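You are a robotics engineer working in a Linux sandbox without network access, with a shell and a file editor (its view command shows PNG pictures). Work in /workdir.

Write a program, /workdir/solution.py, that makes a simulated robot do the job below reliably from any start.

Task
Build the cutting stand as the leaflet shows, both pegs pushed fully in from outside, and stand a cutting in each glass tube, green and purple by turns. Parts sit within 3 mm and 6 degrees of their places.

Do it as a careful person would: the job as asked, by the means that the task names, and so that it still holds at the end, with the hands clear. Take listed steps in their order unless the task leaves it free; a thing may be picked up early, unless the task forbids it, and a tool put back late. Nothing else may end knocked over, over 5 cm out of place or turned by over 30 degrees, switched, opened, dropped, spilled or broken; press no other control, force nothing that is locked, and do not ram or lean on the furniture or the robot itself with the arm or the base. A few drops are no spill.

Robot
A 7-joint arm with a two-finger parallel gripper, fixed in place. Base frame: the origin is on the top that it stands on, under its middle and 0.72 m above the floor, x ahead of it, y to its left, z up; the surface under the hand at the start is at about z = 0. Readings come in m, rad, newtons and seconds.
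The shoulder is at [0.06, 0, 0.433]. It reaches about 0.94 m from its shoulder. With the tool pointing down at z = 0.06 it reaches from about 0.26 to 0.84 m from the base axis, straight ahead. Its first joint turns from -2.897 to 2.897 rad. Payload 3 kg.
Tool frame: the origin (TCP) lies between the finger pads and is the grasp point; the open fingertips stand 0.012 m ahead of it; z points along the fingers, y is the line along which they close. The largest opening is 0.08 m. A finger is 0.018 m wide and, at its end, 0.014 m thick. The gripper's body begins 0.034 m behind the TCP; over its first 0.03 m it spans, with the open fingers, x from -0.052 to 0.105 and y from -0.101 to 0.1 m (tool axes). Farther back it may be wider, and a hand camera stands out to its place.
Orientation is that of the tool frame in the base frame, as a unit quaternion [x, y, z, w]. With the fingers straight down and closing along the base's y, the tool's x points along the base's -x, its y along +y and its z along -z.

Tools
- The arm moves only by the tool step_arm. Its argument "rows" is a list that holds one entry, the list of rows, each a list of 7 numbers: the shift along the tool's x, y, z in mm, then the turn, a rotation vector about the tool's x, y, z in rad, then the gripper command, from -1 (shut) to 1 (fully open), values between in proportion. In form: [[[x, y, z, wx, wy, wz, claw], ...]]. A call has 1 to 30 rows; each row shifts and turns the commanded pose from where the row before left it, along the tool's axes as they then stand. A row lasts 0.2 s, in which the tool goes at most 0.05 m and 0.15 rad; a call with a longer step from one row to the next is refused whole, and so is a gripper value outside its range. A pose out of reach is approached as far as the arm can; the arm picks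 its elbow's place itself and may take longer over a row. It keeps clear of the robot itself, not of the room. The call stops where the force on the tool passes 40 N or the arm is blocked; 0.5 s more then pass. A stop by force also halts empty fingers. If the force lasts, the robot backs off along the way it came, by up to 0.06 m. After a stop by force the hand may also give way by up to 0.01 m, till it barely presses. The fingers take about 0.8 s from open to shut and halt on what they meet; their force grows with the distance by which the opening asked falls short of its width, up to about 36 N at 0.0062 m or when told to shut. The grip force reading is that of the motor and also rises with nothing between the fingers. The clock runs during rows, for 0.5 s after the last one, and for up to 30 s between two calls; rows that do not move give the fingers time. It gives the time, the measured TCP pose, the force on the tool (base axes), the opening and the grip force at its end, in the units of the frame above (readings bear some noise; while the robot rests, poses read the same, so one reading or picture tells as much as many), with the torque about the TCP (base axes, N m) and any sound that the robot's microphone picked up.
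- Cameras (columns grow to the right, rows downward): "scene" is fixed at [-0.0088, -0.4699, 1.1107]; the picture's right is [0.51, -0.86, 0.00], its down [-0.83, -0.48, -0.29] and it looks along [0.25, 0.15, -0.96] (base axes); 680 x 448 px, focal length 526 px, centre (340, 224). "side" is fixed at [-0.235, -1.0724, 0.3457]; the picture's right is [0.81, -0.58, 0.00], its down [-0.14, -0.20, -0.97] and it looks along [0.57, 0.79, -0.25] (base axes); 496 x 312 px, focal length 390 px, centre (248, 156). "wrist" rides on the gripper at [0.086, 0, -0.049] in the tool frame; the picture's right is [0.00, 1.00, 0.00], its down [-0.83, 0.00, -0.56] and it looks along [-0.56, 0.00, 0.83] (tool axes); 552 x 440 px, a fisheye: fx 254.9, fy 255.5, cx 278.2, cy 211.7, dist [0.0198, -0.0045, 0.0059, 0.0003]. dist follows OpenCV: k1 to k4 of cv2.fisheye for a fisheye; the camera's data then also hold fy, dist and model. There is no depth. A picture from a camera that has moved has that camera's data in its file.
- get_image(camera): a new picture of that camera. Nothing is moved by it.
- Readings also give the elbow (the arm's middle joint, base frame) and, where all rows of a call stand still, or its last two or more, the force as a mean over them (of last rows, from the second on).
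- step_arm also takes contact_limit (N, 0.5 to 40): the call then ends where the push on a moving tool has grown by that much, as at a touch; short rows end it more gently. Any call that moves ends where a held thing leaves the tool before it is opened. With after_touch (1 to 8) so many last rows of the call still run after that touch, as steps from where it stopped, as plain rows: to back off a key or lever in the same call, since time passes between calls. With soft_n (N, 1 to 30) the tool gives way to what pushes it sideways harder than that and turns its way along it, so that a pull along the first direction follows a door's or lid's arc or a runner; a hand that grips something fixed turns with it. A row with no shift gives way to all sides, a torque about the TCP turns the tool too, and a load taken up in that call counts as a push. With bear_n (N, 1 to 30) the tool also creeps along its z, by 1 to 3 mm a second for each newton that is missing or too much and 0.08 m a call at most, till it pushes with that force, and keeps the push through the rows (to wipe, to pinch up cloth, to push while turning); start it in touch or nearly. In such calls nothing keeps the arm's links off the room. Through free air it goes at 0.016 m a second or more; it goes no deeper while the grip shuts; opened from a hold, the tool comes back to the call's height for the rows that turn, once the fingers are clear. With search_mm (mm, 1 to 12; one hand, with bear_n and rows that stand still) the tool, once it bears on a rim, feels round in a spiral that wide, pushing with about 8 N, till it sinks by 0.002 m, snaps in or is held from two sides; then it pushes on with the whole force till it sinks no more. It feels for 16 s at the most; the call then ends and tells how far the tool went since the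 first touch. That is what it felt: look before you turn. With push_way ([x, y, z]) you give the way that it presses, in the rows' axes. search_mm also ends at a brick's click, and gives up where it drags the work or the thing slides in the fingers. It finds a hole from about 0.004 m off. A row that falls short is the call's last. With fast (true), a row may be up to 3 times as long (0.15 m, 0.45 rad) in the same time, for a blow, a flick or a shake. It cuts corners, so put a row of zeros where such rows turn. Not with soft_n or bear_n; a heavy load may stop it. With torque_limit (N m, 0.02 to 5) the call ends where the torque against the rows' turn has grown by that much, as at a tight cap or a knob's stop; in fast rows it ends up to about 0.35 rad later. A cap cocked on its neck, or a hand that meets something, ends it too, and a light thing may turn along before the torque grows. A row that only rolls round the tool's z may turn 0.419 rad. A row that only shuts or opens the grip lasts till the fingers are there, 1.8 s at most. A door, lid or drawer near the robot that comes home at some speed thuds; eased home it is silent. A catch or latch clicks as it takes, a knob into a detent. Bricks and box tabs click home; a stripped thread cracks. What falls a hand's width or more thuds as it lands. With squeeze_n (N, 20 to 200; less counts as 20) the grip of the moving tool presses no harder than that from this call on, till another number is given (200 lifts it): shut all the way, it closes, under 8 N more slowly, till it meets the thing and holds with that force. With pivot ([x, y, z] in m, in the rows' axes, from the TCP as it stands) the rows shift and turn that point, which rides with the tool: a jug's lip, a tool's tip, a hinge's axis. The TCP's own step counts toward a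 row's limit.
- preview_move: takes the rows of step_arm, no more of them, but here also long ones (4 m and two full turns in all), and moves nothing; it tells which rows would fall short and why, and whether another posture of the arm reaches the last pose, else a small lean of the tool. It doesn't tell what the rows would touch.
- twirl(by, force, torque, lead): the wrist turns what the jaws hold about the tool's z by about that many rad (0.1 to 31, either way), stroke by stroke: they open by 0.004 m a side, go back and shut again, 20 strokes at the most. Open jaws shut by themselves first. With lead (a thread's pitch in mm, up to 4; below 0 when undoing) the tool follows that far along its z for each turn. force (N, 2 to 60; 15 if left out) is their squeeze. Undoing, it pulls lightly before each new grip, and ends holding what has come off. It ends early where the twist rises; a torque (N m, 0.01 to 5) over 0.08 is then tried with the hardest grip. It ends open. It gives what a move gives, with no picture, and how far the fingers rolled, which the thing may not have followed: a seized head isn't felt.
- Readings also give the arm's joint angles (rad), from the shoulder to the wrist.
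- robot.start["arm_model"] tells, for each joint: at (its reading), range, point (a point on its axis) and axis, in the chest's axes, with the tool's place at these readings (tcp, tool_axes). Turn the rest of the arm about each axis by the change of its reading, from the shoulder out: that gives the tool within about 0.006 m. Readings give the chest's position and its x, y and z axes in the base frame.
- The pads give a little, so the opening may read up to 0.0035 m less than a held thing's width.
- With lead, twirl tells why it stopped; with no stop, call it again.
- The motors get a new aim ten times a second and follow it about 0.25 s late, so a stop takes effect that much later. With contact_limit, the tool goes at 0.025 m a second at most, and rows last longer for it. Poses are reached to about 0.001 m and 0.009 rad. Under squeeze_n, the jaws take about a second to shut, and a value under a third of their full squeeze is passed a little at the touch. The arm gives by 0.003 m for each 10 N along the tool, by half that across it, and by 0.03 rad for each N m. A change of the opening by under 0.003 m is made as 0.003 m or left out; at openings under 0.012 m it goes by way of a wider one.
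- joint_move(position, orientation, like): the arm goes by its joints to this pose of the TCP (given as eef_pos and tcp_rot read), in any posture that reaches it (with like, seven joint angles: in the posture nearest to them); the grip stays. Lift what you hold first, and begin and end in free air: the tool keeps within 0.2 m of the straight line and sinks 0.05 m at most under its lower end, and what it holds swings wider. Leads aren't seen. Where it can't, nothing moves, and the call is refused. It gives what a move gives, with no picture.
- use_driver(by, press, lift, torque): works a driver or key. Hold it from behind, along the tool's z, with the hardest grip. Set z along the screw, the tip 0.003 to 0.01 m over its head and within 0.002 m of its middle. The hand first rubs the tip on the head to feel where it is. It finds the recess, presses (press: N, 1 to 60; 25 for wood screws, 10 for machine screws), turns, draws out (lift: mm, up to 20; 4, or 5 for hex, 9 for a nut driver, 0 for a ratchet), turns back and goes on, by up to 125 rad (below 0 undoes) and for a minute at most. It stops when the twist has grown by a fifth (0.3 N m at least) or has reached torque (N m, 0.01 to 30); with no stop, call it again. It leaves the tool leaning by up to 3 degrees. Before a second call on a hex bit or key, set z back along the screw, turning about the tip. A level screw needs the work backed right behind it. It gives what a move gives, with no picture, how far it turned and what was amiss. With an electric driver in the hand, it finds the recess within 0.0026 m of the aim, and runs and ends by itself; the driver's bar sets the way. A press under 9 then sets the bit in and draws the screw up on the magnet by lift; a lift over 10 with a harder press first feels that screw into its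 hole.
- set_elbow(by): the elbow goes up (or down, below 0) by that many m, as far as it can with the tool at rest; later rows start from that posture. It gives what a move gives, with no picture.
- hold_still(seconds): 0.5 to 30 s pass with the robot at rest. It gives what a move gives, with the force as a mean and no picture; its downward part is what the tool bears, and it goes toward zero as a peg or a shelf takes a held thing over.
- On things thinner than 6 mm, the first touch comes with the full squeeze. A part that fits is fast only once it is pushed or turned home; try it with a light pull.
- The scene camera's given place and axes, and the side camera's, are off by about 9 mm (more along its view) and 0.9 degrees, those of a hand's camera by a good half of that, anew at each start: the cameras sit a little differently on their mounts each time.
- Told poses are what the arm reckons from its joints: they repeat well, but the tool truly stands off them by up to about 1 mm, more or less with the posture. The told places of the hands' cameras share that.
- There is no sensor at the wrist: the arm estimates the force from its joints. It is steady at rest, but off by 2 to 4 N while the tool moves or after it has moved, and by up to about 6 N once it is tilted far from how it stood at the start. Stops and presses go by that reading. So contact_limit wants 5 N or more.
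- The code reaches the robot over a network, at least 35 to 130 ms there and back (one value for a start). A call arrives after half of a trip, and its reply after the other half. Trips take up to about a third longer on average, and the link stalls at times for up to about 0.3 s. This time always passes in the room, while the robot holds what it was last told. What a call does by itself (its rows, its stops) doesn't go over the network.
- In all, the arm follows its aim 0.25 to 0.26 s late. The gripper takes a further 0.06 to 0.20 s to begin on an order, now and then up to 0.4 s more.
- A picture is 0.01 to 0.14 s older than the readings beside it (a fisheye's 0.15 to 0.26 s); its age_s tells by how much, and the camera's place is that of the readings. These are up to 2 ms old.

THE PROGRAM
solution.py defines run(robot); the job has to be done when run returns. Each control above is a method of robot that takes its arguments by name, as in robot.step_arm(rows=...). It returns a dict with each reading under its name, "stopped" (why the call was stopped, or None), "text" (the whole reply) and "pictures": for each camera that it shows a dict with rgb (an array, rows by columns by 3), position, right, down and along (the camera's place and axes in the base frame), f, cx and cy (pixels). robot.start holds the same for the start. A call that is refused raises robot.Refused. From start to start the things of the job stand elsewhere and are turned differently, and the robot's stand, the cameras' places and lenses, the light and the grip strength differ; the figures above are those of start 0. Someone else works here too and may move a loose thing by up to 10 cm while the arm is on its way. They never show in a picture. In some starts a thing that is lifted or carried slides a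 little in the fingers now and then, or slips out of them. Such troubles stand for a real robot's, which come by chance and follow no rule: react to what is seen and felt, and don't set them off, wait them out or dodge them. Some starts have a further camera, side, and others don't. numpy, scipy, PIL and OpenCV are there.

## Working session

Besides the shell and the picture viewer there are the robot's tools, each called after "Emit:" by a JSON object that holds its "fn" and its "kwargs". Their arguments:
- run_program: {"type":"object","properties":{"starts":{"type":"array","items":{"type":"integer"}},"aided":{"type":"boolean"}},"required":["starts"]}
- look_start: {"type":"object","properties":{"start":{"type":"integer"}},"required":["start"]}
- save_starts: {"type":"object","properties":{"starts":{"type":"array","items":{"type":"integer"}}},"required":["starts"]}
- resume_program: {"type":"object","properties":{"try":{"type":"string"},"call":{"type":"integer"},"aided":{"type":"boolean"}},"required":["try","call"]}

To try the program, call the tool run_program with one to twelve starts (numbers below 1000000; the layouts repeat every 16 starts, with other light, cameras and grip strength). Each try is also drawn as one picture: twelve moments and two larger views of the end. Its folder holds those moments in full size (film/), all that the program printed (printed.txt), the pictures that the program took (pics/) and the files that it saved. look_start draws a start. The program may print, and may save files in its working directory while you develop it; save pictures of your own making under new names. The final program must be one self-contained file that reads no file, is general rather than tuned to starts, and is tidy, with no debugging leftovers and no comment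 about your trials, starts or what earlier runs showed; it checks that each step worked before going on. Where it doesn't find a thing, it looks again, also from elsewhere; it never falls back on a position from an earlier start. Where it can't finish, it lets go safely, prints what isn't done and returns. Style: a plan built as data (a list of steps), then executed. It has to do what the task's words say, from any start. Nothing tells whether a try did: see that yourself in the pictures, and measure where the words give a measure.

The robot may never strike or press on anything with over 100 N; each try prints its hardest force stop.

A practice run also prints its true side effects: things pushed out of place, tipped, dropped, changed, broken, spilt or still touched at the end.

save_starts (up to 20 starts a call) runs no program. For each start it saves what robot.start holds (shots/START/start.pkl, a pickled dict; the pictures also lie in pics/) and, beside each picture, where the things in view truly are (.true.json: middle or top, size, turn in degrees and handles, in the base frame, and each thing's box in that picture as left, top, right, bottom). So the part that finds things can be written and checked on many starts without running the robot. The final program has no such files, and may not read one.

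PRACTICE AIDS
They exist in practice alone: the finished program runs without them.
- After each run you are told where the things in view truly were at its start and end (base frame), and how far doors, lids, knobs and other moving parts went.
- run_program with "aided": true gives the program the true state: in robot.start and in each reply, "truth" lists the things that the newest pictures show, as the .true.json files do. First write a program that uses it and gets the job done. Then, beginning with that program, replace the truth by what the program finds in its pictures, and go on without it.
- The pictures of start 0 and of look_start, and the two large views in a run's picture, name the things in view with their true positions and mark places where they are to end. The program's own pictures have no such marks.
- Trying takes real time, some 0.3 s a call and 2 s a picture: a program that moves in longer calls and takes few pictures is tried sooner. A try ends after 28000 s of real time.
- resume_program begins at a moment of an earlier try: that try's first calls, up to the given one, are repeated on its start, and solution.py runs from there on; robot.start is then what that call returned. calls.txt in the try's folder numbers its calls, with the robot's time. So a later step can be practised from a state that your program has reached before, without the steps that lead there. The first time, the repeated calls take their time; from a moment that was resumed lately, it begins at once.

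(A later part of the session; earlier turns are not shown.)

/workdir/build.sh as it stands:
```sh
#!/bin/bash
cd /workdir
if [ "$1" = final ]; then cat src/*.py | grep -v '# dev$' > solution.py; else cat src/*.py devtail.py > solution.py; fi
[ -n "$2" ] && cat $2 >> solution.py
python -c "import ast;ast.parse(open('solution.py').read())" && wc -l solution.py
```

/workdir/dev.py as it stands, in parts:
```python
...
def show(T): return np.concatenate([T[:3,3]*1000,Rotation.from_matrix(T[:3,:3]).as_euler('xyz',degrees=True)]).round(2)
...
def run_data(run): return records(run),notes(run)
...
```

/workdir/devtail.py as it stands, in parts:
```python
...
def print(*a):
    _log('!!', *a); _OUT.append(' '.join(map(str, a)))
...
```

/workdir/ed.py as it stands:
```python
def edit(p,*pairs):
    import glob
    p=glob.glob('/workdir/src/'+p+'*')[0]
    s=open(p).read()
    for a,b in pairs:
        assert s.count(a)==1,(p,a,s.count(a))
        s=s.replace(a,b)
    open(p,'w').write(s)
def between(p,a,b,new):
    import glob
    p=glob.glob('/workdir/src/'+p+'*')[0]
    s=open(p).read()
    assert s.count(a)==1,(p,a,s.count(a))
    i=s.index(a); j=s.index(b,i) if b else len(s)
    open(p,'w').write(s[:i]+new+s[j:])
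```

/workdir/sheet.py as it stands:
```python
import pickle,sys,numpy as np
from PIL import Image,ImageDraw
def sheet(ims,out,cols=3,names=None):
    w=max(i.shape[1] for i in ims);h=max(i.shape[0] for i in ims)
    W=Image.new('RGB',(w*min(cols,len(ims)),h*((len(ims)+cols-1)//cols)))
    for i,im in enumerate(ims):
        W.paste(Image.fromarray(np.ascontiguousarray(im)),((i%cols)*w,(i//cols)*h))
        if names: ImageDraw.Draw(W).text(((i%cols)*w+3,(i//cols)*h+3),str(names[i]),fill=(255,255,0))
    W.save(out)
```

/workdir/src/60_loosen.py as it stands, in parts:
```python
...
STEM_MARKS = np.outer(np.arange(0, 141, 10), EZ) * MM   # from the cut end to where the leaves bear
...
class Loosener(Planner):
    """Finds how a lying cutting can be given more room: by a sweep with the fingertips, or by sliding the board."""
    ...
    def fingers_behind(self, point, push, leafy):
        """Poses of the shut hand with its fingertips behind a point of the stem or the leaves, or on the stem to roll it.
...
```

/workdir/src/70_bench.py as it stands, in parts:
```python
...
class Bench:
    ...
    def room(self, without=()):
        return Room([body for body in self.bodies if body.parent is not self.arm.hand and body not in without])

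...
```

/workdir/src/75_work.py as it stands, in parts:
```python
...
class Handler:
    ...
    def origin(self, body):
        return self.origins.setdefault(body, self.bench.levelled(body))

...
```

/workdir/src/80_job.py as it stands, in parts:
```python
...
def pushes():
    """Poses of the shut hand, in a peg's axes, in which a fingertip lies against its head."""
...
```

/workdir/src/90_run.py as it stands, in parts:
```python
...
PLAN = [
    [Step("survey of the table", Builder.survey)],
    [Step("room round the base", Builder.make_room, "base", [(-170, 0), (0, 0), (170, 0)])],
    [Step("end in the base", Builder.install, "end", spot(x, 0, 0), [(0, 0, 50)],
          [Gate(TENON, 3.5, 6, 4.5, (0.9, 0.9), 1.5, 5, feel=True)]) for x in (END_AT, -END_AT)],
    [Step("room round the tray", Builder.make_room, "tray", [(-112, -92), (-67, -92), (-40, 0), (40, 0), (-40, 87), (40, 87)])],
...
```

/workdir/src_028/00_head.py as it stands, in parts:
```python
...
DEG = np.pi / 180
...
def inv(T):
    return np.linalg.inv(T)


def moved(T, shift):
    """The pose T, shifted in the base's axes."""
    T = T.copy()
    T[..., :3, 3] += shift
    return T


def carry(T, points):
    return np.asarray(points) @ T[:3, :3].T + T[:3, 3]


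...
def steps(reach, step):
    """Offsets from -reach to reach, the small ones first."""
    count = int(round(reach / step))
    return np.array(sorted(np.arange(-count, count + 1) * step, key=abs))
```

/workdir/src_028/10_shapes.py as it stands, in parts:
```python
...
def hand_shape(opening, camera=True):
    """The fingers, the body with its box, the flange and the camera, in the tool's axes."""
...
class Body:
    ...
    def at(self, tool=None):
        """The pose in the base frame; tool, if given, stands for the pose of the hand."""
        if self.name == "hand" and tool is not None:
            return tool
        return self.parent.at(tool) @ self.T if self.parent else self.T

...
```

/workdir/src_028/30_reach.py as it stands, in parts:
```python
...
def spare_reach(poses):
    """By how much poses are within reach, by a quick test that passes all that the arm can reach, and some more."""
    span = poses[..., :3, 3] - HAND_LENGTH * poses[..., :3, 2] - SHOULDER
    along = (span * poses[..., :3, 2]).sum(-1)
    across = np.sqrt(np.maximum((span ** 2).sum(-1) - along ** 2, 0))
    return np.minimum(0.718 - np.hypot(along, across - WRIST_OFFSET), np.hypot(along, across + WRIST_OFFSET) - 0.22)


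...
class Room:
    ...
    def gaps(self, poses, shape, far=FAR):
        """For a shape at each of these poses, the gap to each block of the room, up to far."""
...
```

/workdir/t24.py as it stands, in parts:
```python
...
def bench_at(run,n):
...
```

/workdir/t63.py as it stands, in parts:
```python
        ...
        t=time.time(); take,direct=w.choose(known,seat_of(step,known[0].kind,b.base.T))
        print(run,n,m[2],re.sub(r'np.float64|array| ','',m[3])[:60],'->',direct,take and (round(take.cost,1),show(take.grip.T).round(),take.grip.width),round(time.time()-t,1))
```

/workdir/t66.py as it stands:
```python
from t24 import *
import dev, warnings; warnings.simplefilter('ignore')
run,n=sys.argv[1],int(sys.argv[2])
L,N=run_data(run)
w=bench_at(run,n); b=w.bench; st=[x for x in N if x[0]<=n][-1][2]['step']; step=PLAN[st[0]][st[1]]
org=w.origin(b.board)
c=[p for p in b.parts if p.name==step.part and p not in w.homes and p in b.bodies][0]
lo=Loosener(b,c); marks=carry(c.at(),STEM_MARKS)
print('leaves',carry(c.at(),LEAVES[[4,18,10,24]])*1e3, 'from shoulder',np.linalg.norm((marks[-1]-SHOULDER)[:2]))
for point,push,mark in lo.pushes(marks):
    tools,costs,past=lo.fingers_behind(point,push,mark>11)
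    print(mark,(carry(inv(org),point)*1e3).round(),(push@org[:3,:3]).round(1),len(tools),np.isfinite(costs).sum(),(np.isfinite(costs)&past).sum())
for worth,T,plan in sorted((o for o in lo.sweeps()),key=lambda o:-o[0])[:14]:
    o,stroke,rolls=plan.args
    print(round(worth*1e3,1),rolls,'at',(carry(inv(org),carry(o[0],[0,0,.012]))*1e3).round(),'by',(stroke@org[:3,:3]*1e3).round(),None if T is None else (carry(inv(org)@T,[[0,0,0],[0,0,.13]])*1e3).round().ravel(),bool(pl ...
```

View /workdir/v/s19.png

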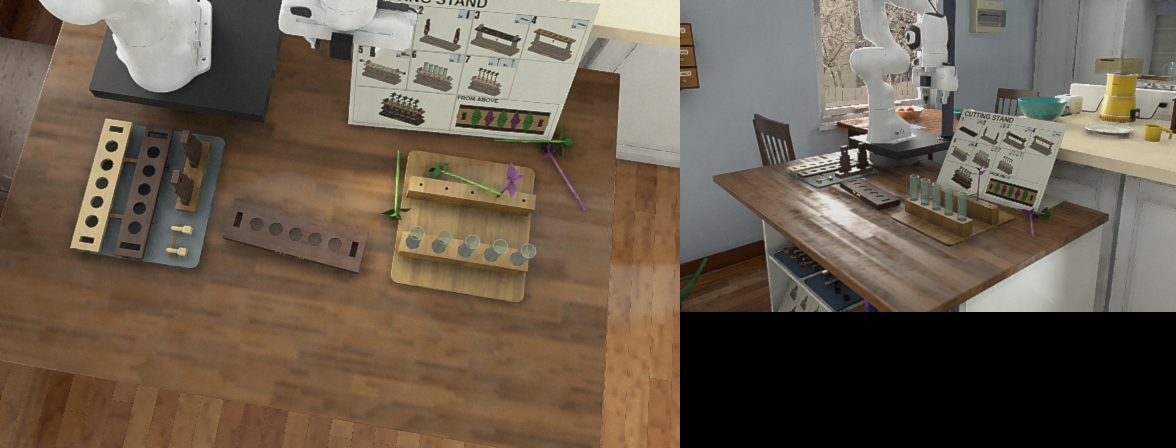

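```bash
cd /workdir && cat src/70_bench.py
```

```text
# ---------------------------------------------------------------- what stands where

FLAT = spread([8, 8, 0.8], [0.25, 0.25, 4])     # a thing that lies on the table, its place roughly known
MOUNT_SPREAD = spread([5, 5, 9], 0.8)
GOOD_MATCH = 0.74
CUTTINGS = {"green": 3, "purple": 2}
BOARD_AREA = ((-190, 190), (-40, 300), 20)      # mm; where the cuttings are looked for first
# The ways in which a kind of part may rest on a level surface.
RESTS = {"end": [spot(0, 0, TENON), spot(0, 0, 5.9) @ pose(turn=np.pi / 2 * EY)], "rail": [spot(0, 0, RAIL_THICK / 2)],
         "peg": [spot(0, 0, 6.9)], "tube": [np.eye(4), spot(0, 0, TUBE_RADIUS) @ pose(turn=np.pi / 2 * EY)]}


def in_axes(T, wide):
    """A spread, as seen from the axes T."""
    return np.sqrt(wide.reshape(2, 3) ** 2 @ T[:3, :3] ** 2).ravel()


def middle_of(body):
    return placed(body.at()[None], body.shape)[0].mean(0)


class Bench:
    """The things on the table as far as they are known, and ways to look at them and to get about among them."""

    def __init__(self, arm):
        self.arm = arm
        self.table, self.mounting = Body("table", table_shape()), Body("mounting", mounting_shape())
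        self.bodies = [self.table, self.mounting]
        self.board, self.tray = Body("board", board_shape()), Body("tray", tray_shape())
        self.base, self.leaflet = Body("base", base_shape()), Body("leaflet", leaflet_shape())
        self.parts = [Body("lower rail", rail_shape(40.6), spot(0, 0, 20), self.tray, "rail"),
                      Body("top rail", rail_shape(28.8), spot(0, 87, 20), self.tray, "rail")]
        self.parts += [Body("end", end_shape(), spot(x, -90, 26, 90), self.tray) for x in (5, 85)]
        self.parts += [Body("peg", peg_shape(), spot(x, -92.5, 15, 90), self.tray) for x in (-112, -67)]
        self.parts += [Body("tube", tube_shape(), spot(x, 0, SHEET), self.board) for x in RACK_HOLES]
        self.counter = Body("counter", counter_shape(), parent=self.board)
        self.rests = {self.board: np.eye(4), self.tray: np.eye(4), self.base: spot(0, 0, BASE_TOP), self.leaflet: LEAFLET_LEAN}
        self.sightings = []
        self.tried = []         # poses of the tool at which taking a part has failed
        self.haunts = {}        # for each lost thing, a block round the place where it may be

    def group(self, body):
        """A body with all that ride on it."""
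        return [body] + [b for b in self.parts if b is not body and body in b.chain()]

    def held(self):
        return [body for body in self.bodies if body.parent is self.arm.hand]

    def room(self, without=()):
        return Room([body for body in self.bodies if body.parent is not self.arm.hand and body not in without])

    def loads(self):
        return [(self.arm.hand.shape, np.eye(4))] + [(body.shape, body.T) for body in self.held()]

    def air(self):
        """The room for quick moves: it also spares the places where lost things may be."""
        return Room([body for body in self.bodies if body.parent is not self.arm.hand] + list(self.haunts.values()))

    def go(self, q):
        """Takes the arm to a posture through free air."""
        arm, barred = self.arm, []
        for _ in range(6):
            route = self.air().route(arm.q, q, self.loads(), barred)
            if route is None:
                break
            for stop, straight in route:
                start = arm.q
                if not (arm.glide([forward(stop)[0]], touch=12) if straight else arm.swing(stop)):
                    break
            else:
                return
            if arm.stopped and self.held() and arm.width < arm.opening + 0.0007:
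                raise Trouble("the part in the hand was lost on the way")
            if arm.stopped:
                arm.glide([forward((arm.q + start) / 2)[0]], touch=15)
                raise Trouble("the arm met something on its way")
            barred.append(np.array([start, stop]))
        raise Trouble("no free way for the arm")

    def vantage(self, points, distance, taken=(), floor=0.0, steep=1.0, facing=None, stem=None):
        """A posture from which the hand's camera sees these points, from another side than the views taken.

        floor is the tool's least height; facing is the normal of a plane that shouldn't be seen edge-on; stem is the
        direction of a line that is best seen square-on.
        """
        centre, lens = points.mean(0), self.arm.first["wrist"]
        sides = [EZ] + [np.cos(up * DEG) * heading(round_ * DEG) + np.sin(up * DEG) * EZ
                        for up in (75, 60, 45, 30) for round_ in range(0, 360, 30)]
        options = list(itertools.product(sides, (1, 0.75, 1.35), np.arange(8) * 45 * DEG))
        side, scale, roll = (np.array(column) for column in zip(*options))
        cameras = np.array([frame(centre + s * k * distance, -s, np.cross(s, EX + 0.01 * EY)) for s, k, _ in options])
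        tools = cameras @ turned(roll) @ inv(CAMERA)
        cost = 2 * np.abs(np.log(scale)) + steep * np.arccos(side[:, 2]) ** 2
        if facing is not None:
            cost += 5 * (np.abs(side @ facing) < 0.24)
        for view in taken:
            cost += 3 * np.exp((side @ unit(view.eye - centre) - 1) / 0.12) + 0.3 * tools[:, :3, 0] @ view.tool[:3, 0]
        if stem is not None:
            cost += 4 * (side @ stem) ** 2
            for view in taken:
                cost += 4 * (unit(np.cross(side, stem)) @ unit(np.cross(view.eye - centre, stem))) ** 4
        room, loads = self.air(), self.loads()
        able = np.nonzero((spare_reach(tools) > 0) & (tools[:, 2, 3] > floor))[0]
        able = able[room.load_gap(tools[able], loads) > SWING_MARGIN]
        least, best = np.inf, None
        for index in able[np.argsort(cost[able])][:260]:
            if cost[index] > least:
                break
            total = cost[index] + 6 * (1 - lens.imagined(tools[index]).shows(points, self.bodies).mean())
            if total < least:
                effort, path = room.posture_path([tools[index]], loads, self.arm.q)
                if total + 0.6 * effort < least:
                    least, best = total + 0.6 * effort, path[0]
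        if best is None:
            raise Trouble("no place to look from")
        return best

    def look_at(self, points, *wishes, **more):
        self.go(self.vantage(points, *wishes, **more))
        return self.arm.look()

    @staticmethod
    def patch(T, x, y, z):
        """A grid of points in a body's axes, given by their ranges in mm."""
        return carry(T, np.array(list(itertools.product(np.linspace(*x, 5), np.linspace(*y, 4), [z]))) * MM)

    @staticmethod
    def outline(body):
        """Points on and just over a body."""
        corners = np.array(list(itertools.product((-1, 1), repeat=3)))
        points = np.concatenate([block[:3] + corners * (block[3:] + MM) for block in body.shape.blocks])
        if body.kind == "cutting":
            points = np.concatenate([SPINE[::2], LEAVES[::4]])
        return carry(body.at(), points)

    # ------------------------------------------------------------ the first survey

    def spy(self, body, views, centre, reach, yaws, cell):
        """Looks for a large thing with its riders in each of the views, and notes where it shows in them."""
        members = [b for b in self.group(body) if b.kind not in ("peg", "tube", "cutting")]
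        others = [b for b in self.bodies if b not in members]
        place, seen = body.T, False
        for view in views:
            best, sighting = GOOD_MATCH, None
            for T in [place] + [T for _, T in scan(members, [self.rests[body]], centre, reach, yaws, [view], cell, 3)]:
                if any(gap(T, b.T)[0] < 0.17 for b in (self.board, self.tray, self.base) if b in others):
                    continue
                body.T = T
                found = fit([view], [(body, T, spread(8, [1, 1, 4]))], others + members, (5, 3, 2))
                match = pooled({member: found[member] for member in members})
                quality = match.share * match.count / (match.count + 0.04 * len(body.shape.points) + 1)
                if quality > best:
                    points = thinned(np.concatenate([view.edges(b, others + members)[:, 2] for b in members]), 16)
                    best, place = quality, self.levelled(body)
                    sighting = (view, body, carry(inv(body.T), points), view.project(points))
            if sighting:
                seen = True
                self.sightings.append(sighting)
        body.T = place
        return seen

    def levelled(self, body):
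        """The pose in which a large thing would rest exactly."""
        T = turned(yaw_of(body.T)) @ self.rests[body]
        T[:2, 3] = body.T[:2, 3]
        return T

    def calibrate(self, views):
        """Sets the cameras' mounts and the large things' places so that they agree with the sightings and the views."""
        mounts = list(dict.fromkeys(view.mount for view, _, _, _ in self.sightings))
        large = {body: self.levelled(body) for body in self.rests}

        def misses(x):
            for mount, (shift, turn) in zip(mounts, x[3 * len(large):].reshape(-1, 2, 3) * MOUNT_SPREAD.reshape(2, 3)):
                mount.T = pose(shift, turn)
            for (body, T), (dx, dy, yaw) in zip(large.items(), 0.03 * x.reshape(-1, 3)):
                body.T = turned(yaw) @ T
                body.T[:3, 3] = T[:3, 3] + [dx, dy, 0]
            return np.concatenate([(view.project(carry(body.T, points)) - pixels).ravel()
                                   for view, body, points, pixels in self.sightings] + [x])

        misses(least_squares(misses, np.zeros(3 * len(large) + 6 * len(mounts)), loss="soft_l1", max_nfev=40).x)
        free = [(b, self.levelled(b), spread(4, 1) if b is self.leaflet else FLAT) for b in large]
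        return fit(views, free + [(mount, np.eye(4), MOUNT_SPREAD) for mount in mounts], self.bodies, (4, 3, 2, 2))

    def find_layout(self):
        """Finds the board, the tray, the base and the leaflet roughly, from high above."""
        arm, scene = self.arm, self.arm.first["scene"]
        middle = scene.on_level(scene.centre, 0)
        if arm.T[2, 3] < 0.35:
            arm.glide([moved(arm.T, (0.36 - arm.T[2, 3]) * EZ)], 0.1)
        ceiling = Body("unknown", Shape(opaque=False).solid([-2000, -2000, 0], [2000, 2000, 290]))
        ceiling.T = frame(SHOULDER * [1, 1, 0], EZ, middle - SHOULDER) @ spot(2130, 0, 0)
        self.bodies.append(ceiling)
        places = [middle + 0.25 * heading(angle * DEG) * (angle > 0) for angle in (0, 360, 120, 240, 60, 180, 300)]
        views, taken = [scene], []
        for place in places:
            taken.append(self.look_at(self.patch(pose(place), (-200, 200), (-200, 200), 0), 0.52, taken[-1:], 0.33, 3))
            views = views[len(taken) > 1:] + [taken[-1], arm.look("scene")]
            for body in (self.board, self.tray, self.base):
                if body not in self.bodies and self.spy(body, views, middle, 0.65, np.arange(120) * 3 * DEG, 0.004):
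                    self.bodies += self.group(body)
            if self.board in self.bodies and self.leaflet not in self.bodies:
                behind, yaws = carry(self.board.T, [-0.28, 0.25, 0]), yaw_of(self.board.T) + steps(24, 2) * DEG
                if self.spy(self.leaflet, views + taken[:-1], behind, 0.26, yaws, 0.004):
                    self.bodies.append(self.leaflet)
            missing = [body.name for body in self.rests if body not in self.bodies]
            if not missing:
                self.bodies[self.bodies.index(ceiling)] = self.counter
                return taken
            views = views[:1] if len(taken) == 1 else []
        raise Trouble("not found: " + ", ".join(missing))

    def survey(self):
        """Measures where everything stands, and with that how the cameras truly sit."""
        views = self.find_layout()
        tour = [(self.tray, ((-130, 130), (-110, 110), 25), 0.27, 2), (self.base, ((-135, 135), (-40, 40), 1), 0.26, 1),
                (self.board, BOARD_AREA, 0.36, 4)]
        for body, area, distance, count in tour:
            taken, facing = [], body.T[:3, 1] if body is self.board else None
            for _ in range(count):
                taken.append(self.look_at(self.patch(body.T, *area), distance, taken, 0.2, 1, facing))
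                self.spy(body, taken[-1:], body.T[:3, 3], 0.13, yaw_of(body.T) + steps(30, 1.5) * DEG, 0.002)
            views += taken
        self.calibrate(views + [self.arm.look("scene")])
        self.counter.ride(None)
        if self.base.T[:2, 0] @ self.base.T[:2, 3] < 0:
            self.base.T = self.base.T @ turned(np.pi)
        self.find_plants(views[-5:])

    def find_plants(self, views):
        """Finds the cuttings on and around the board, with further views if some don't show in these."""
        centre, racked = carry(self.board.T, [0, 0.13, 0.05]), [self.board.T @ spot(x, 115, SHEET) for x in RACK_HOLES]
        for colour, count in CUTTINGS.items():
            found = find_cuttings(colour, views, self.bodies, centre, 0.42, racked)
            for _ in range(3):
                if len(found) < count:
                    views = views + [self.look_at(self.patch(self.board.T, *BOARD_AREA), 0.4, views, 0.24, 0.5, self.board.T[:3, 1])]
                    found = max(find_cuttings(colour, views, self.bodies, centre, 0.42, racked), found, key=len)
            for cutting in found[:count]:
                self.bodies.append(cutting)
                x, y, _ = carry(inv(self.board.T), middle_of(cutting))
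                cutting.ride(self.board if max(abs(x), abs(y - 0.065)) < 0.13 else None)
            self.parts += found[:count] + [Body(f"{colour} cutting", cutting_shape(), self.board.T, None, "cutting", colour)
                                           for _ in range(count - len(found))]

    # ------------------------------------------------------------ things that have moved

    def suspect(self, body, stray):
        """Keeps quick moves away from where a thing may be: up to stray (mm) from its last place."""
        axes = turned(yaw_of(body.at()))
        points = carry(inv(axes), np.concatenate([self.outline(member) for member in self.group(body)])) / MM
        self.haunts[body] = Body("haunt", Shape().solid(points.min(0) - [stray, stray, 500], points.max(0) + [stray, stray, 0]), axes)

    def lose(self, body):
        """Notes that a thing isn't where it was thought to be."""
        if body.parent not in (self.tray, self.board):
            body.ride(None)
        gone = self.group(body)
        self.bodies = [other for other in self.bodies if other not in gone]

    def twin(self, body):
        """Whether a body stands in the place of another one of its kind."""
        return any(other.kind == body.kind and other is not body and np.linalg.norm(middle_of(other) - middle_of(body)) < 0.012
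                   for other in self.bodies)

    def spy_part(self, part, views, centre, reach):
        """Looks for a rigid part in the views; tells whether it was found. A tube may have dropped into a hole."""
        last, bodies, glass = part.T, self.bodies + [part], part.kind == "tube"
        rests = [moved(rest, level * MM * EZ) for rest in RESTS[part.kind] for level in (0, SHEET, 15, BASE_TOP)]
        yaws = np.arange(0, 360, 3 if part.kind == "rail" else 7.5) * DEG
        holes = [self.board.T @ spot(x, 0, SHEET) for x in RACK_HOLES] + [self.base.T @ spot(x, 0, -CUP_DEPTH) for x in HOLES]
        best, place = GOOD_MATCH - 0.12, None
        for T in [last] + holes * glass + [T for _, T in scan([part], rests, centre, reach, yaws, views, reach / 90, 12)]:
            part.T = T
            match = fit(views, [(part, T, in_axes(T, spread([3, 3, 4], 5)))], bodies, (6, 4, 3, 2, 2))[part]
            quality = match.share * match.count / (match.count + 0.06 * len(part.shape.points) + 2)
            if glass:
                buried = ball_gaps(middle_of(part)[None, None], np.zeros(1), self.room().blocks).min() < 0.002
                quality += np.clip(3 * veil(part, views, bodies) - 0.2, -0.4, 0.2) - buried
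            note("  candidate", part.name, round(quality, 2), match, show(part.T))  # dev
            if quality > best and not self.twin(part):
                best, place = quality, part.T
        part.T = last if place is None else place
        for T in holes[:len(RACK_HOLES)] * (glass and place is not None):
            if np.linalg.norm(middle_of(part) - carry(T, TUBE_LENGTH / 2 * MM * EZ)) < 0.012:
                part.parent, part.T = self.board, inv(self.board.T) @ T
        return place is not None

    def spy_cutting(self, cutting, views, centre, reach):
        """Looks for a cutting in the views; tells whether it was found."""
        last = cutting.T
        for found in find_cuttings(cutting.colour, views, self.bodies, centre, reach + 0.09, [last]):
            cutting.T = found.T
            if not self.twin(cutting):
                return True
        cutting.T = last
        return False

    def locate(self, body):
        """Looks for a thing where it was last, and then farther and farther from there; tells whether it was found."""
        last = middle_of(body) * [1, 1, 0]
        areas = [(last, 0.15), (last, 0.3)] + [(last + 0.33 * heading(angle * DEG), 0.2) for angle in range(0, 360, 60)]
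        for centre, reach in areas[:2] if body in self.rests else areas:
            views, area = [], self.patch(pose(centre), (-800 * reach, 800 * reach), (-800 * reach, 800 * reach), 20)
            with contextlib.suppress(Trouble):
                for _ in range(4 if body.kind == "cutting" else 2):
                    views.append(self.look_at(area, 0.14 + 0.8 * reach, views, 0.2))
            if len(views) < 2:
                continue
            if body in self.rests:
                found = self.spy(body, views, centre, reach, yaw_of(body.T) + steps(88, 2) * DEG, 0.003)
            else:
                found = (self.spy_cutting if body.kind == "cutting" else self.spy_part)(body, views, centre, reach)
            note("search", body.name, found, show(body.T))  # dev
            if found:
                return True
        return False

    def moved_along(self, part):
        """Looks whether the tray or the board that a lost part was on has moved; if not, the part counts as loose."""
        carrier, place, last = part.parent, part.T, part.parent.T
        part.ride(None)
        self.suspect(carrier, 60)
        self.locate(carrier)
        del self.haunts[carrier]
        distance, angle = gap(last, carrier.T)
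        if distance > 0.005 or angle > 2.5 * DEG:
            part.parent, part.T = carrier, place
        else:
            carrier.T = last
        return part.parent is not None

    def search(self, body):
        """Tries to find a lost thing again; tells whether it was found."""
        found = body.parent and self.moved_along(body) or self.locate(body)
        if found:
            self.haunts.pop(body, None)
            self.bodies += self.group(body)
        return found
```

```bash
cd /workdir && cat mkres.py restore.py t24.py; grep -n '=== step\|loosen' runs/030_start19/log.txt | sed -n 18,34p | cut -c1-130; grep -h -A1 'sweep True' runs/0[23]*/log.txt | cut -c1-140 | head -30
```

```text
"""python mkres.py run n extra.py : dev build that restores the bench as noted at call n, then runs go(worker) of extra.py"""
import sys,pickle,base64,subprocess,glob
run,n,extra=sys.argv[1],int(sys.argv[2]),sys.argv[3]
f=open(sorted(glob.glob(f'/workdir/runs/{run}*/notes.pkl'))[0],'rb'); N=[]
while True:
    try: N.append(pickle.load(f))
    except Exception: break
st=[x for x in N if x[0]<=n][-1]
print('state from note',st[0],st[1])
code=f'''
import base64 as _b64
_STATE=_pickle.loads(_b64.b64decode({base64.b64encode(pickle.dumps(st[2]))!r}))
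'''+open('/workdir/restore.py').read()+open(extra).read()
open('/tmp/extra_res.py','w').write(code)
subprocess.run(['/workdir/build.sh','dev','/tmp/extra_res.py'])
def restore(robot):
    r = robot.hold_still(seconds=0.5)
    robot.start = dict(r); robot.start['pictures'] = {c: robot.get_image(camera=c)['pictures'][c] for c in ('wrist', 'scene')}
    arm = Arm(robot); bench = Bench(arm); w = Builder(bench)
    for k, T in _STATE['mounts'].items(): arm.mounts[k].T = T
    pool = [bench.board, bench.tray, bench.base, bench.leaflet, bench.counter] + bench.parts + bench.bodies
    by = {'hand': arm.hand, 'board': bench.board, 'tray': bench.tray, 'base': bench.base, None: None}
    every = []; bench.bodies = []
    for (name, kind, col, W, T, par), known in zip(_STATE['bodies'], _STATE['known']):
        c = [b for b in pool if b.name == name]
        if c: b = c[0]; pool.remove(b)
        else: b = Body(name, cutting_shape(), kind=kind, colour=col); bench.parts.append(b)
        b.T, b.parent = T, by[par]; every.append(b)
        if known: bench.bodies.append(b)
        if par == 'hand': w.part = b
    arm.opening = _STATE['opening']; w.anchor = _STATE['anchor']; w.way_out = _STATE['way_out']
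    if _STATE['grip']: w.grip = Grip(*_STATE['grip'])
    for k, T in _STATE['homes']: w.homes[every[k]] = T
    _S['bench'] = bench; _S['worker'] = w
    return w
def carry_on(w, stages=99):
    i, j = _STATE['step']
    for stage in ([PLAN[i][j:]] + PLAN[i + 1:])[:stages]:
        if work_through(stage, w): print('FAILED'); break
def go(w): carry_on(w)
def _run(robot):
    go(restore(robot))
def truths(robot, cams=('wrist', 'scene')):
    out = {}
    for c in cams:
        for t in robot.get_image(camera=c).get('truth', []):
            out[(t['name'], tuple(t['centre']))] = t
    return list(out.values())
from dev import *
def bench_at(run,n):
    L,N=run_data(run); st=[x for x in N if x[0]<=n][-1][2]
    m=n
    while isinstance(L[m][2],str) or 'eef_pos' not in L[m][2]: m-=1
    class R: start=dict(L[m][2]); Refused=Trouble
    R.start['pictures']=L[0][2]['pictures']
    arm=Arm(R); arm.first={c:View(p,arm.mounts[c],toolof(L[0][2]),.08) for c,p in L[0][2]['pictures'].items()}
    bench=Bench(arm); w=Builder(bench)
    for k,T in st['mounts'].items(): arm.mounts[k].T=T
    pool=[bench.board,bench.tray,bench.base,bench.leaflet,bench.counter]+bench.parts+bench.bodies
    by={'hand':arm.hand,'board':bench.board,'tray':bench.tray,'base':bench.base,None:None}
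    every=[]; bench.bodies=[]
    for (name,kind,col,W,T,par),known in zip(st['bodies'],st['known']):
        c=[b for b in pool if b.name==name]
        if c: b=c[0]; pool.remove(b)
        else: b=Body(name,cutting_shape(),kind=kind,colour=col); bench.parts.append(b)
        b.T,b.parent=T,by[par]; every.append(b)
        if known: bench.bodies.append(b)
        if par=='hand': w.part=b
    arm.opening=st['opening']; w.anchor=st['anchor']; w.way_out=st['way_out']
    if st['grip']: w.grip=Grip(*st['grip'])
    for k,T in st['homes']: w.homes[every[k]]=T
    return w
if __name__=='__main__':
    w=bench_at('013_start4',574); b=w.bench; L,_=run_data('013_start4')
    for n in range(568,575): print(n,show(toolof(L[n][2])),np.array(L[n][2]['joint angles']),L[n][2]['stopped'])
    q=np.array(L[569][2]['joint angles']); room=b.room(); loads=b.loads()
    print(show(forward(q)[0]), room.arm_gap(q[None],loads), room.load_gap(forward(q[None])[0],loads))
    step=PLAN[5][3]; put=w.plan_put(seat_of(step,'tube',b.base.T)); print(put.q, show(forward(put.q)[0]))
    print(room.arm_gap(put.q[None],loads), room.load_gap(forward(put.q[None])[0],loads))
    print(list(itertools.islice(room.routes(q,put.q,loads),2)))
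295:[404] === step purple cutting in tube 4 t 729.4 cpu 102
316:[455] === step green cutting in tube 5 t 821.6 cpu 112
343:[527] === step green cutting in tube 3 t 963.2 cpu 127
347:[533] loosen Sweep -3.2 [  51.91  217.99    2.5    -0.    -85.51 -157.94]
355:[560] loosen Sweep -9.6 [  42.9   255.99    2.5     0.    -85.51 -179.16]
362:[587] loosen Sweep -9.6 [ 44.42 258.52   2.5    0.   -85.51 179.61]
369:[615] loosen Sweep -4.0 [  53.95  220.74    2.5    -0.    -85.51 -158.91]
376:[639] loosen Sweep -9.6 [  51.97  231.45    2.5    -0.    -85.51 -163.1 ]
383:[662] loosen Slide -9.7 [  45.43  258.28    2.5     0.    -85.51 -174.22]
391:[695] loosen Sweep -2.7 [  87.38  220.58    2.5    -0.    -85.51 -158.1 ]
395:[700] === step green cutting in tube 3 t 1302.1 cpu 177
400:[719] loosen Sweep -3.7 [ 111.08  216.48    2.5     0.    -85.51 -146.11]
407:[744] loosen Sweep -4.9 [  91.91  227.      2.5    -0.    -85.51 -156.57]
415:[781] loosen Sweep -4.7 [  93.45  223.07    2.5     0.    -85.51 -154.82]
423:[806] loosen Slide -5.6 [  89.62  232.39    2.5     0.    -85.51 -159.39]
431:[838] loosen Slide -4.9 [  82.6   256.34    2.5    -0.    -85.51 -158.45]
439:[873] loosen Slide -5.6 [  91.71  233.38    2.5    -0.    -85.51 -159.09]
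[429] sweep True [ 0.47 -0.74 -0.25 -0.26 -0.07 -0.19] [1.5 2.9 1.8]
[430] swept [-0.48  0.91 -0.42 -0.37 -0.3  -0.21] [3.5 0.7 5.1]
--
[563] sweep True [ 0.25 -0.73 -0.55  0.22  0.03 -0.11] [-1.8 -0.5  1.5]
[564] swept [-3.77 -2.04 12.19  0.05 -0.21  0.09] [-10.1  -4.7   6.6]
--
[590] sweep True [ 0.15 -0.38  0.29 -0.16  0.22  0.13] [1.2 1.  2.1]
[591] swept [-3.12 -3.77 11.54 -0.11 -0.02  0.06] [-9.6 -3.1  8.5]
--
[747] sweep True [ 1.14 -0.02 -1.56 -0.11 -0.   -0.09] [0.9 0.2 1.5]
[748] swept [-1.53  1.87 -1.76 -0.46 -0.23  0.14] [7.  1.3 4.4]
```

```bash
cd /workdir && sed -n 343,422p runs/030_start19/log.txt | grep -v 'take\|recognise' | cut -c1-150; ./py t66.py 030_start19 533
```

```text
[527] === step green cutting in tube 3 t 963.2 cpu 127
[533] loosen Sweep -3.2 [  51.91  217.99    2.5    -0.    -85.51 -157.94]
[537] sweep False [ 0.03 -0.09  0.1   0.01 -0.16  0.06] [-1.7  1.   0.8]
  [538] STOP row 3 touch F=[-0.3, 2.1, -0.2]
[538] swept [  5.74 -14.75   7.77   0.01  -0.16   0.06] [-0.3  2.1 -0.2]
[553] search green cutting True [ 79.72 684.1    2.51 -75.34 -68.79  -7.53]
[560] loosen Sweep -9.6 [  42.9   255.99    2.5     0.    -85.51 -179.16]
[563] sweep True [ 0.25 -0.73 -0.55  0.22  0.03 -0.11] [-1.8 -0.5  1.5]
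[564] swept [-3.77 -2.04 12.19  0.05 -0.21  0.09] [-10.1  -4.7   6.6]
[580] search green cutting True [  77.21  686.28    0.07   82.54  -16.65 -172.67]
[587] loosen Sweep -9.6 [ 44.42 258.52   2.5    0.   -85.51 179.61]
[590] sweep True [ 0.15 -0.38  0.29 -0.16  0.22  0.13] [1.2 1.  2.1]
[591] swept [-3.12 -3.77 11.54 -0.11 -0.02  0.06] [-9.6 -3.1  8.5]
[608] search green cutting True [  76.71  686.41    0.93   83.39  -13.35 -173.48]
[615] loosen Sweep -4.0 [  53.95  220.74    2.5    -0.    -85.51 -158.91]
[617] sweep False [-0.03  0.45 -0.02  0.   -0.03 -0.03] [-2.1  1.6  0.9]
[618] swept [-0.03 -0.12 -0.04  0.   -0.03 -0.03] [-3.9  2.7 -0.9]
[632] search green cutting True [ 77.07 688.05   3.11  73.82  72.19 170.28]
[639] loosen Sweep -9.6 [  51.97  231.45    2.5    -0.    -85.51 -163.1 ]
[641] sweep False [-0.32 -0.07  0.16  0.07 -0.17 -0.15] [-0.7  1.4  1.7]
[642] swept [ 0.06  0.36  0.35  0.07 -0.17 -0.15] [-1.3  3.3 -0.4]
[656] search green cutting True [ 77.76 686.65   2.23 -80.03 -53.84  -2.02]
[662] loosen Slide -9.7 [  45.43  258.28    2.5     0.    -85.51 -174.22]
[665] drag board Match(share=0.9308183582775261, count=223) [334.8  641.32   0.39   0.24  -0.17  90.07] [335.39 606.     0.     0.     0.    90.02]
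[667] width 0.0399 squeeze 30.8 off [-0.28 -0.17  0.1  -0.16  0.    0.07]
[676] search board True [334.99 608.01   0.     0.     0.    89.82]
[688] search green cutting True [ 76.67 688.     1.72 -72.17 -72.03 -11.43]
[695] loosen Sweep -2.7 [  87.38  220.58    2.5    -0.    -85.51 -158.1 ]
[698] sweep False [ 0.04 -0.25  0.23  0.16 -0.06 -0.22] [0.2 2.4 0.5]
[699] swept [ 0.21  0.05  0.17  0.13 -0.05 -0.12] [-2.8  1.8 -2.3]
!! green cutting in tube 3: the green cutting can't be brought to its place
[700] === step green cutting in tube 3 t 1302.1 cpu 177
[713] search green cutting True [ 88.74 689.89  17.74 -92.93 -59.85  14.41]
[719] loosen Sweep -3.7 [ 111.08  216.48    2.5     0.    -85.51 -146.11]
[722] sweep False [-0.54  0.5  -0.11  0.11 -0.15 -0.04] [-1.9  0.5 -1.2]
[723] swept [-0.26  0.45 -1.26  0.11 -0.15 -0.04] [2.4 0.6 1.8]
[737] search green cutting True [ 74.31 692.19   1.9  -74.31 -69.37  -6.2 ]
[744] loosen Sweep -4.9 [  91.91  227.      2.5    -0.    -85.51 -156.57]
[747] sweep False [-0.22 -0.5  -0.14 -0.01  0.2  -0.17] [-1.1  2.5  1.5]
[748] swept [ 0.25 -0.14  0.47 -0.01  0.2  -0.17] [-3.8  2.9 -2.2]
[762] search green cutting False [108.27 700.61   2.5    0.   -85.51 -66.74]
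[774] search green cutting True [ 77.   693.92   0.01 -83.11 -38.46   7.48]
[781] loosen Sweep -4.7 [  93.45  223.07    2.5     0.    -85.51 -154.82]
[783] sweep False [ 0.05  0.19 -0.44  0.23  0.06  0.14] [ 0.   1.5 -1. ]
  [784] STOP row 3 touch F=[-1.8, 3.8, -0.9]
[784] swept [ -0.18 -10.88   4.94   0.23   0.06   0.14] [-1.8  3.8 -0.9]
[799] search green cutting True [ 74.31 692.31   1.84  73.35  70.08 172.75]
leaves [[ 91.931 825.668   3.576]
 [ 37.713 817.433  27.92 ]
 [ 65.158 830.471  28.14 ]
 [ 62.356 832.421   5.307]] from shoulder 0.8225537764366198
1 [ 53. 257.   3.] [ 0.1 -1.   0. ] 6264 0 0
3 [ 73. 259.   5.] [ 0.1 -1.   0. ] 5810 3 0
5 [ 93. 261.   7.] [ 0.1 -1.   0. ] 5190 3 0
9 [132. 265.  11.] [ 0.1 -1.   0. ] 2644 9 0
11 [152. 267.  13.] [ 0.1 -1.   0. ] 2160 13 0
13 [169. 297.  15.] [ 0.1 -1.   0. ] 1512 0 0
13 [163. 254.  14.] [1.  0.1 0. ] 1952 39 3
1 [ 53. 257.   3.] [-0.1  1.   0. ] 6264 5 5
3 [ 73. 259.   5.] [-0.1  1.   0. ] 5740 14 10
5 [ 93. 261.   7.] [-0.1  1.   0. ] 5184 30 24
9 [132. 265.  11.] [-0.1  1.   0. ] 2592 31 17
11 [152. 267.  13.] [-0.1  1.   0. ] 2146 34 16
13 [175. 242.  15.] [-0.1  1.   0. ] 768 12 9
13 [160. 283.  14.] [1.  0.1 0. ] 2060 0 0
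-4.7 False at [156. 255.   8.] by [ 78. -34.   0.] [114. 250.   3. 243. 240.  13.] False
-6.5 False at [156. 255.   8.] by [ 55. -24.   0.] [ 89. 254.   3. 219. 250.  13.] False
-8.0 False at [156. 255.   8.] by [ 37. -16.   0.] [ 69. 256.   3. 199. 258.  13.] False
-9.6 True at [155. 266.  18.] by [  3. -25.   0.] [ 43. 256.   3. 173. 258.  13.] True
-9.7 False at [156. 255.   8.] by [60.  6.  0.] [ 94. 261.   3. 223. 275.  13.] False
-9.7 False at [156. 255.   8.] by [85.  9.  0.] [121. 264.   3. 249. 278.  13.] False
-9.8 False at [156. 255.   8.] by [40.  4.  0.] [ 72. 259.   3. 201. 273.  13.] False
-9.9 True at [136. 261.  15.] by [  3. -25.   0.] [ 43. 256.   3. 173. 255.  13.] True
-10.5 True at [ 94. 253.   7.] by [  3. -25.   0.] [ 45. 240.   3. 172. 268.  13.] True
```

```bash
cd /workdir && cp -r src src_031 && python - <<'E'
from ed import edit
edit('60',("lengths = (0.04, 0.06, 0.085) if mark > 11","lengths = (0.028, 0.04, 0.06, 0.085) if mark > 11"),("for turn in steps(36, 4) * DEG])","for turn in steps(52, 4) * DEG])"))
E
./build.sh && ./py t66.py 030_start19 533 | tail -14; cat t56.py; ./py t56.py 030_start19 533
```

```text
2924 solution.py
11 [152. 267.  13.] [-0.1  1.   0. ] 2146 34 16
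13 [175. 242.  15.] [-0.1  1.   0. ] 768 12 9
13 [160. 283.  14.] [1.  0.1 0. ] 2060 0 0
-4.7 False at [156. 255.   8.] by [ 78. -34.   0.] [114. 250.   3. 243. 240.  13.] False
-6.5 False at [156. 255.   8.] by [ 55. -24.   0.] [ 89. 254.   3. 219. 250.  13.] False
-8.0 False at [156. 255.   8.] by [ 37. -16.   0.] [ 69. 256.   3. 199. 258.  13.] False
-9.6 True at [155. 266.  18.] by [  3. -25.   0.] [ 43. 256.   3. 173. 258.  13.] True
-9.7 False at [156. 255.   8.] by [ 26. -11.   0.] [ 58. 256.   3. 187. 263.  13.] False
-9.7 False at [156. 255.   8.] by [60.  6.  0.] [ 94. 261.   3. 223. 275.  13.] False
-9.7 False at [156. 255.   8.] by [85.  9.  0.] [121. 264.   3. 249. 278.  13.] False
-9.8 False at [156. 255.   8.] by [28.  3.  0.] [ 60. 257.   3. 188. 271.  13.] False
-9.8 False at [156. 255.   8.] by [40.  4.  0.] [ 72. 259.   3. 201. 273.  13.] False
-9.9 True at [136. 261.  15.] by [  3. -25.   0.] [ 43. 256.   3. 173. 255.  13.] True
-10.5 True at [ 94. 253.   7.] by [  3. -25.   0.] [ 45. 240.   3. 172. 268.  13.] True
from t24 import *
import dev, warnings; warnings.simplefilter('ignore')
run=sys.argv[1]
L,N=run_data(run)
ns=[int(a) for a in sys.argv[2:]] or [x[0] for x in N if x[1]=='loosen'][:1]
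for n in ns:
    w=bench_at(run,n); b=w.bench; st=[x for x in N if x[0]<=n][-1][2]['step']; step=PLAN[st[0]][st[1]]
    seat=seat_of(step,'cutting',b.base.T); org=w.origin(b.board)
    c=[p for p in b.parts if p.name==step.part and p not in w.homes and p in b.bodies][0]
    for k in range(4):
        t=time.time(); take,direct=w.choose([c],seat)
        print(run,n,(carry(inv(org)@c.at(),[[0,0,0],[0,0,.13]])*1e3).round().ravel(),direct,take and (round(take.cost,1),show(take.grip.T)[2]),round(time.time()-t,1),end='')
        if take: print(); break
        t=time.time(); move,T,frees=w.plan_loosening(c,seat)
        if isinstance(move,Slide): b.board.T=move.goal; print('   slide',show(inv(org@spot(0,65,0))@move.goal@spot(0,65,0))[[0,1,5]],end=' ')
        else: print('   sweep',move.rolls,'at',(carry(inv(org),carry(move.tools[1],[0,0,.012]))*1e3).round(),'by',((move.tools[2]-move.tools[1])[:3,3]@org[:3,:3]*1e3).round(),end=' ')
        c.parent,c.T=None,T; w.snags[c]=max(w.snags[c]-1,-1)
        print('worth',round(Loosener(b,c).worth(T,b.room([c]))*1e3,1),frees,round(time.time()-t,1),'s')
030_start19 533 [ 43. 256.   2. 172. 270.  15.] False None 0.4   sweep True at [155. 266.  18.] by [  3. -25.   0.] worth -8.8 False 6.6 s
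030_start19 533 [ 43. 256.   3. 173. 258.  13.] False None 0.4   sweep True at [155. 258.  16.] by [  0. -25.   0.] worth -7.9 False 6.3 s
030_start19 533 [ 43. 256.   3. 172. 246.  13.] False None 0.3   sweep True at [ 93. 253.  11.] by [ -2. -25.   0.] worth -3.7 False 6.9 s
030_start19 533 [ 42. 240.   3. 172. 245.  13.] False None 0.4   sweep True at [ 92. 254.  13.] by [  1. -25.   0.] worth -0.8 False 8.0 s
```

```bash
cd /workdir && cat > t67.py <<'E'
from t24 import *
import dev, warnings; warnings.simplefilter('ignore')
run,n=sys.argv[1],int(sys.argv[2])
L,N=run_data(run)
w=bench_at(run,n); b=w.bench; st=[x for x in N if x[0]<=n][-1][2]['step']; step=PLAN[st[0]][st[1]]
org=w.origin(b.board)
c=[p for p in b.parts if p.name==step.part and p not in w.homes and p in b.bodies][0]
print('leaflet in board',show(inv(org)@b.leaflet.T),'counter',show(inv(org)@b.counter.T))
lo=Loosener(b,c); marks=carry(c.at(),STEM_MARKS); hand=hand_shape(0.0)
names=np.array(lo.room.kinds)
for point,push,mark in lo.pushes(marks):
    if (push@org[:3,:3])[1]<0.5 or mark<11: continue
    tools,costs,past=lo.fingers_behind(point,push,mark>11)
    some=np.nonzero(np.isfinite(costs)&past)[0]
    for i in some[np.argsort(costs[some])][:9]:
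        T=inv(org)@tools[i]
        out=[]
        for far in (0,.01,.02,.028):
            M=moved(tools[i],far*push); g=lo.room.gaps(M[None],hand)[0]; out.append((round(g.min()*1e3,1),names[g.argmin()],round(spare_reach(M[None])[0]*1e3)))
        print(mark,(T[:3,3]*1e3).round(),'z',T[:3,2].round(2),'x',T[:3,0].round(2),round(costs[i],1),out)
E
./py t67.py 030_start19 533 | sed 's/np.float64//g; s/np.str_//g'
```

```text
leaflet in board [-53.95 254.44   5.32 -29.87   0.17   3.65] counter [ 0.18  0.47 -0.15 -0.02 -0.14  0.01]
11 [154. 251.  25.] z [ 0.29  0.29 -0.91] x [ 0.52 -0.85 -0.11] 2.1 [((5.6), ('board'), 21), ((0.4), ('leaflet'), 23), ((-7.5), ('leaflet'), 25), ((-14.5), ('leaflet'), 26)]
11 [154. 250.  24.] z [ 0.19  0.19 -0.96] x [ 0.27 -0.95 -0.14] 2.2 [((7.5), ('leaflet'), 11), ((-1.2), ('leaflet'), 12), ((-9.8), ('leaflet'), 14), ((-16.8), ('leaflet'), 15)]
11 [154. 251.  26.] z [ 0.29  0.29 -0.91] x [ 0.29 -0.94 -0.2 ] 2.2 [((7.8), ('board'), 21), ((0.4), ('leaflet'), 23), ((-8.3), ('leaflet'), 25), ((-15.2), ('leaflet'), 26)]
11 [154. 248.  26.] z [ 0.29  0.29 -0.91] x [ 0.29 -0.94 -0.2 ] 2.3 [((7.8), ('board'), 21), ((3.0), ('leaflet'), 23), ((-5.7), ('leaflet'), 24), ((-12.6), ('leaflet'), 26)]
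11 [154. 249.  24.] z [ 0.19  0.19 -0.96] x [ 0.02 -0.98 -0.19] 2.3 [((5.3), ('board'), 11), ((-2.6), ('leaflet'), 12), ((-11.3), ('leaflet'), 14), ((-18.2), ('leaflet'), 15)]
11 [154. 247.  24.] z [ 0.19  0.19 -0.96] x [ 0.51 -0.86 -0.07] 2.5 [((7.5), ('leaflet'), 10), ((-1.2), ('leaflet'), 12), ((-9.8), ('leaflet'), 13), ((-16.8), ('leaflet'), 15)]
11 [154. 248.  25.] z [ 0.29  0.29 -0.91] x [ 0.71 -0.71 -0.  ] 2.5 [((3.3), ('board'), 20), ((1.1), ('leaflet'), 22), ((-6.9), ('leaflet'), 24), ((-12.1), ('leaflet'), 25)]
11 [153. 254.  25.] z [ 0.29  0.29 -0.91] x [ 0.52 -0.85 -0.11] 2.7 [((5.6), ('board'), 22), ((-2.2), ('leaflet'), 24), ((-10.1), ('leaflet'), 25), ((-17.1), ('leaflet'), 26)]
11 [154. 253.  25.] z [ 0.29  0.29 -0.91] x [ 0.71 -0.71 -0.  ] 2.8 [((5.1), ('leaflet'), 21), ((-2.9), ('leaflet'), 23), ((-9.7), ('leaflet'), 25), ((-16.4), ('leaflet'), 26)]
13 [176. 231.  20.] z [ 0.41 -0.   -0.91] x [ 0.24 -0.97  0.11] 2.5 [((2.9), ('board'), 15), ((0.4), ('leaflet'), 16), ((-8.3), ('leaflet'), 18), ((-15.2), ('leaflet'), 19)]
13 [176. 228.  20.] z [ 0.41 -0.   -0.91] x [ 0.24 -0.97  0.11] 2.7 [((2.6), ('board'), 14), ((3.0), ('table'), 16), ((-5.7), ('leaflet'), 17), ((-12.6), ('leaflet'), 18)]
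13 [176. 233.  20.] z [ 0.41 -0.   -0.91] x [ 0.24 -0.97  0.11] 2.8 [((3.0), ('table'), 15), ((-1.8), ('leaflet'), 17), ((-10.4), ('leaflet'), 18), ((-17.4), ('leaflet'), 19)]
13 [176. 232.  20.] z [ 0.41 -0.   -0.91] x [-0. -1. -0.] 2.8 [((3.0), ('table'), 15), ((-3.7), ('leaflet'), 16), ((-12.4), ('leaflet'), 18), ((-19.3), ('leaflet'), 19)]
13 [176. 231.  21.] z [ 0.37  0.37 -0.85] x [0.17 0.87 0.46] 2.8 [((3.0), ('table'), 4), ((-1.1), ('leaflet'), 6), ((-9.8), ('leaflet'), 8), ((-16.7), ('leaflet'), 10)]
13 [176. 230.  20.] z [ 0.41 -0.   -0.91] x [-0. -1. -0.] 2.8 [((1.7), ('board'), 14), ((-1.5), ('leaflet'), 16), ((-10.2), ('leaflet'), 17), ((-17.1), ('leaflet'), 18)]
13 [177. 225.  21.] z [ 0.41 -0.   -0.91] x [ 0.46 -0.87  0.2 ] 2.9 [((2.9), ('board'), 14), ((2.9), ('board'), 16), ((-5.7), ('leaflet'), 17), ((-12.6), ('leaflet'), 18)]
13 [176. 230.  21.] z [ 0.41 -0.   -0.91] x [ 0.46 -0.87  0.2 ] 2.9 [((2.9), ('board'), 15), ((-1.3), ('leaflet'), 16), ((-10.0), ('leaflet'), 18), ((-16.9), ('leaflet'), 19)]
13 [176. 227.  20.] z [ 0.41 -0.   -0.91] x [-0. -1. -0.] 5.5 [((0.8), ('board'), 14), ((1.1), ('leaflet'), 16), ((-7.6), ('leaflet'), 17), ((-14.5), ('leaflet'), 18)]
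```

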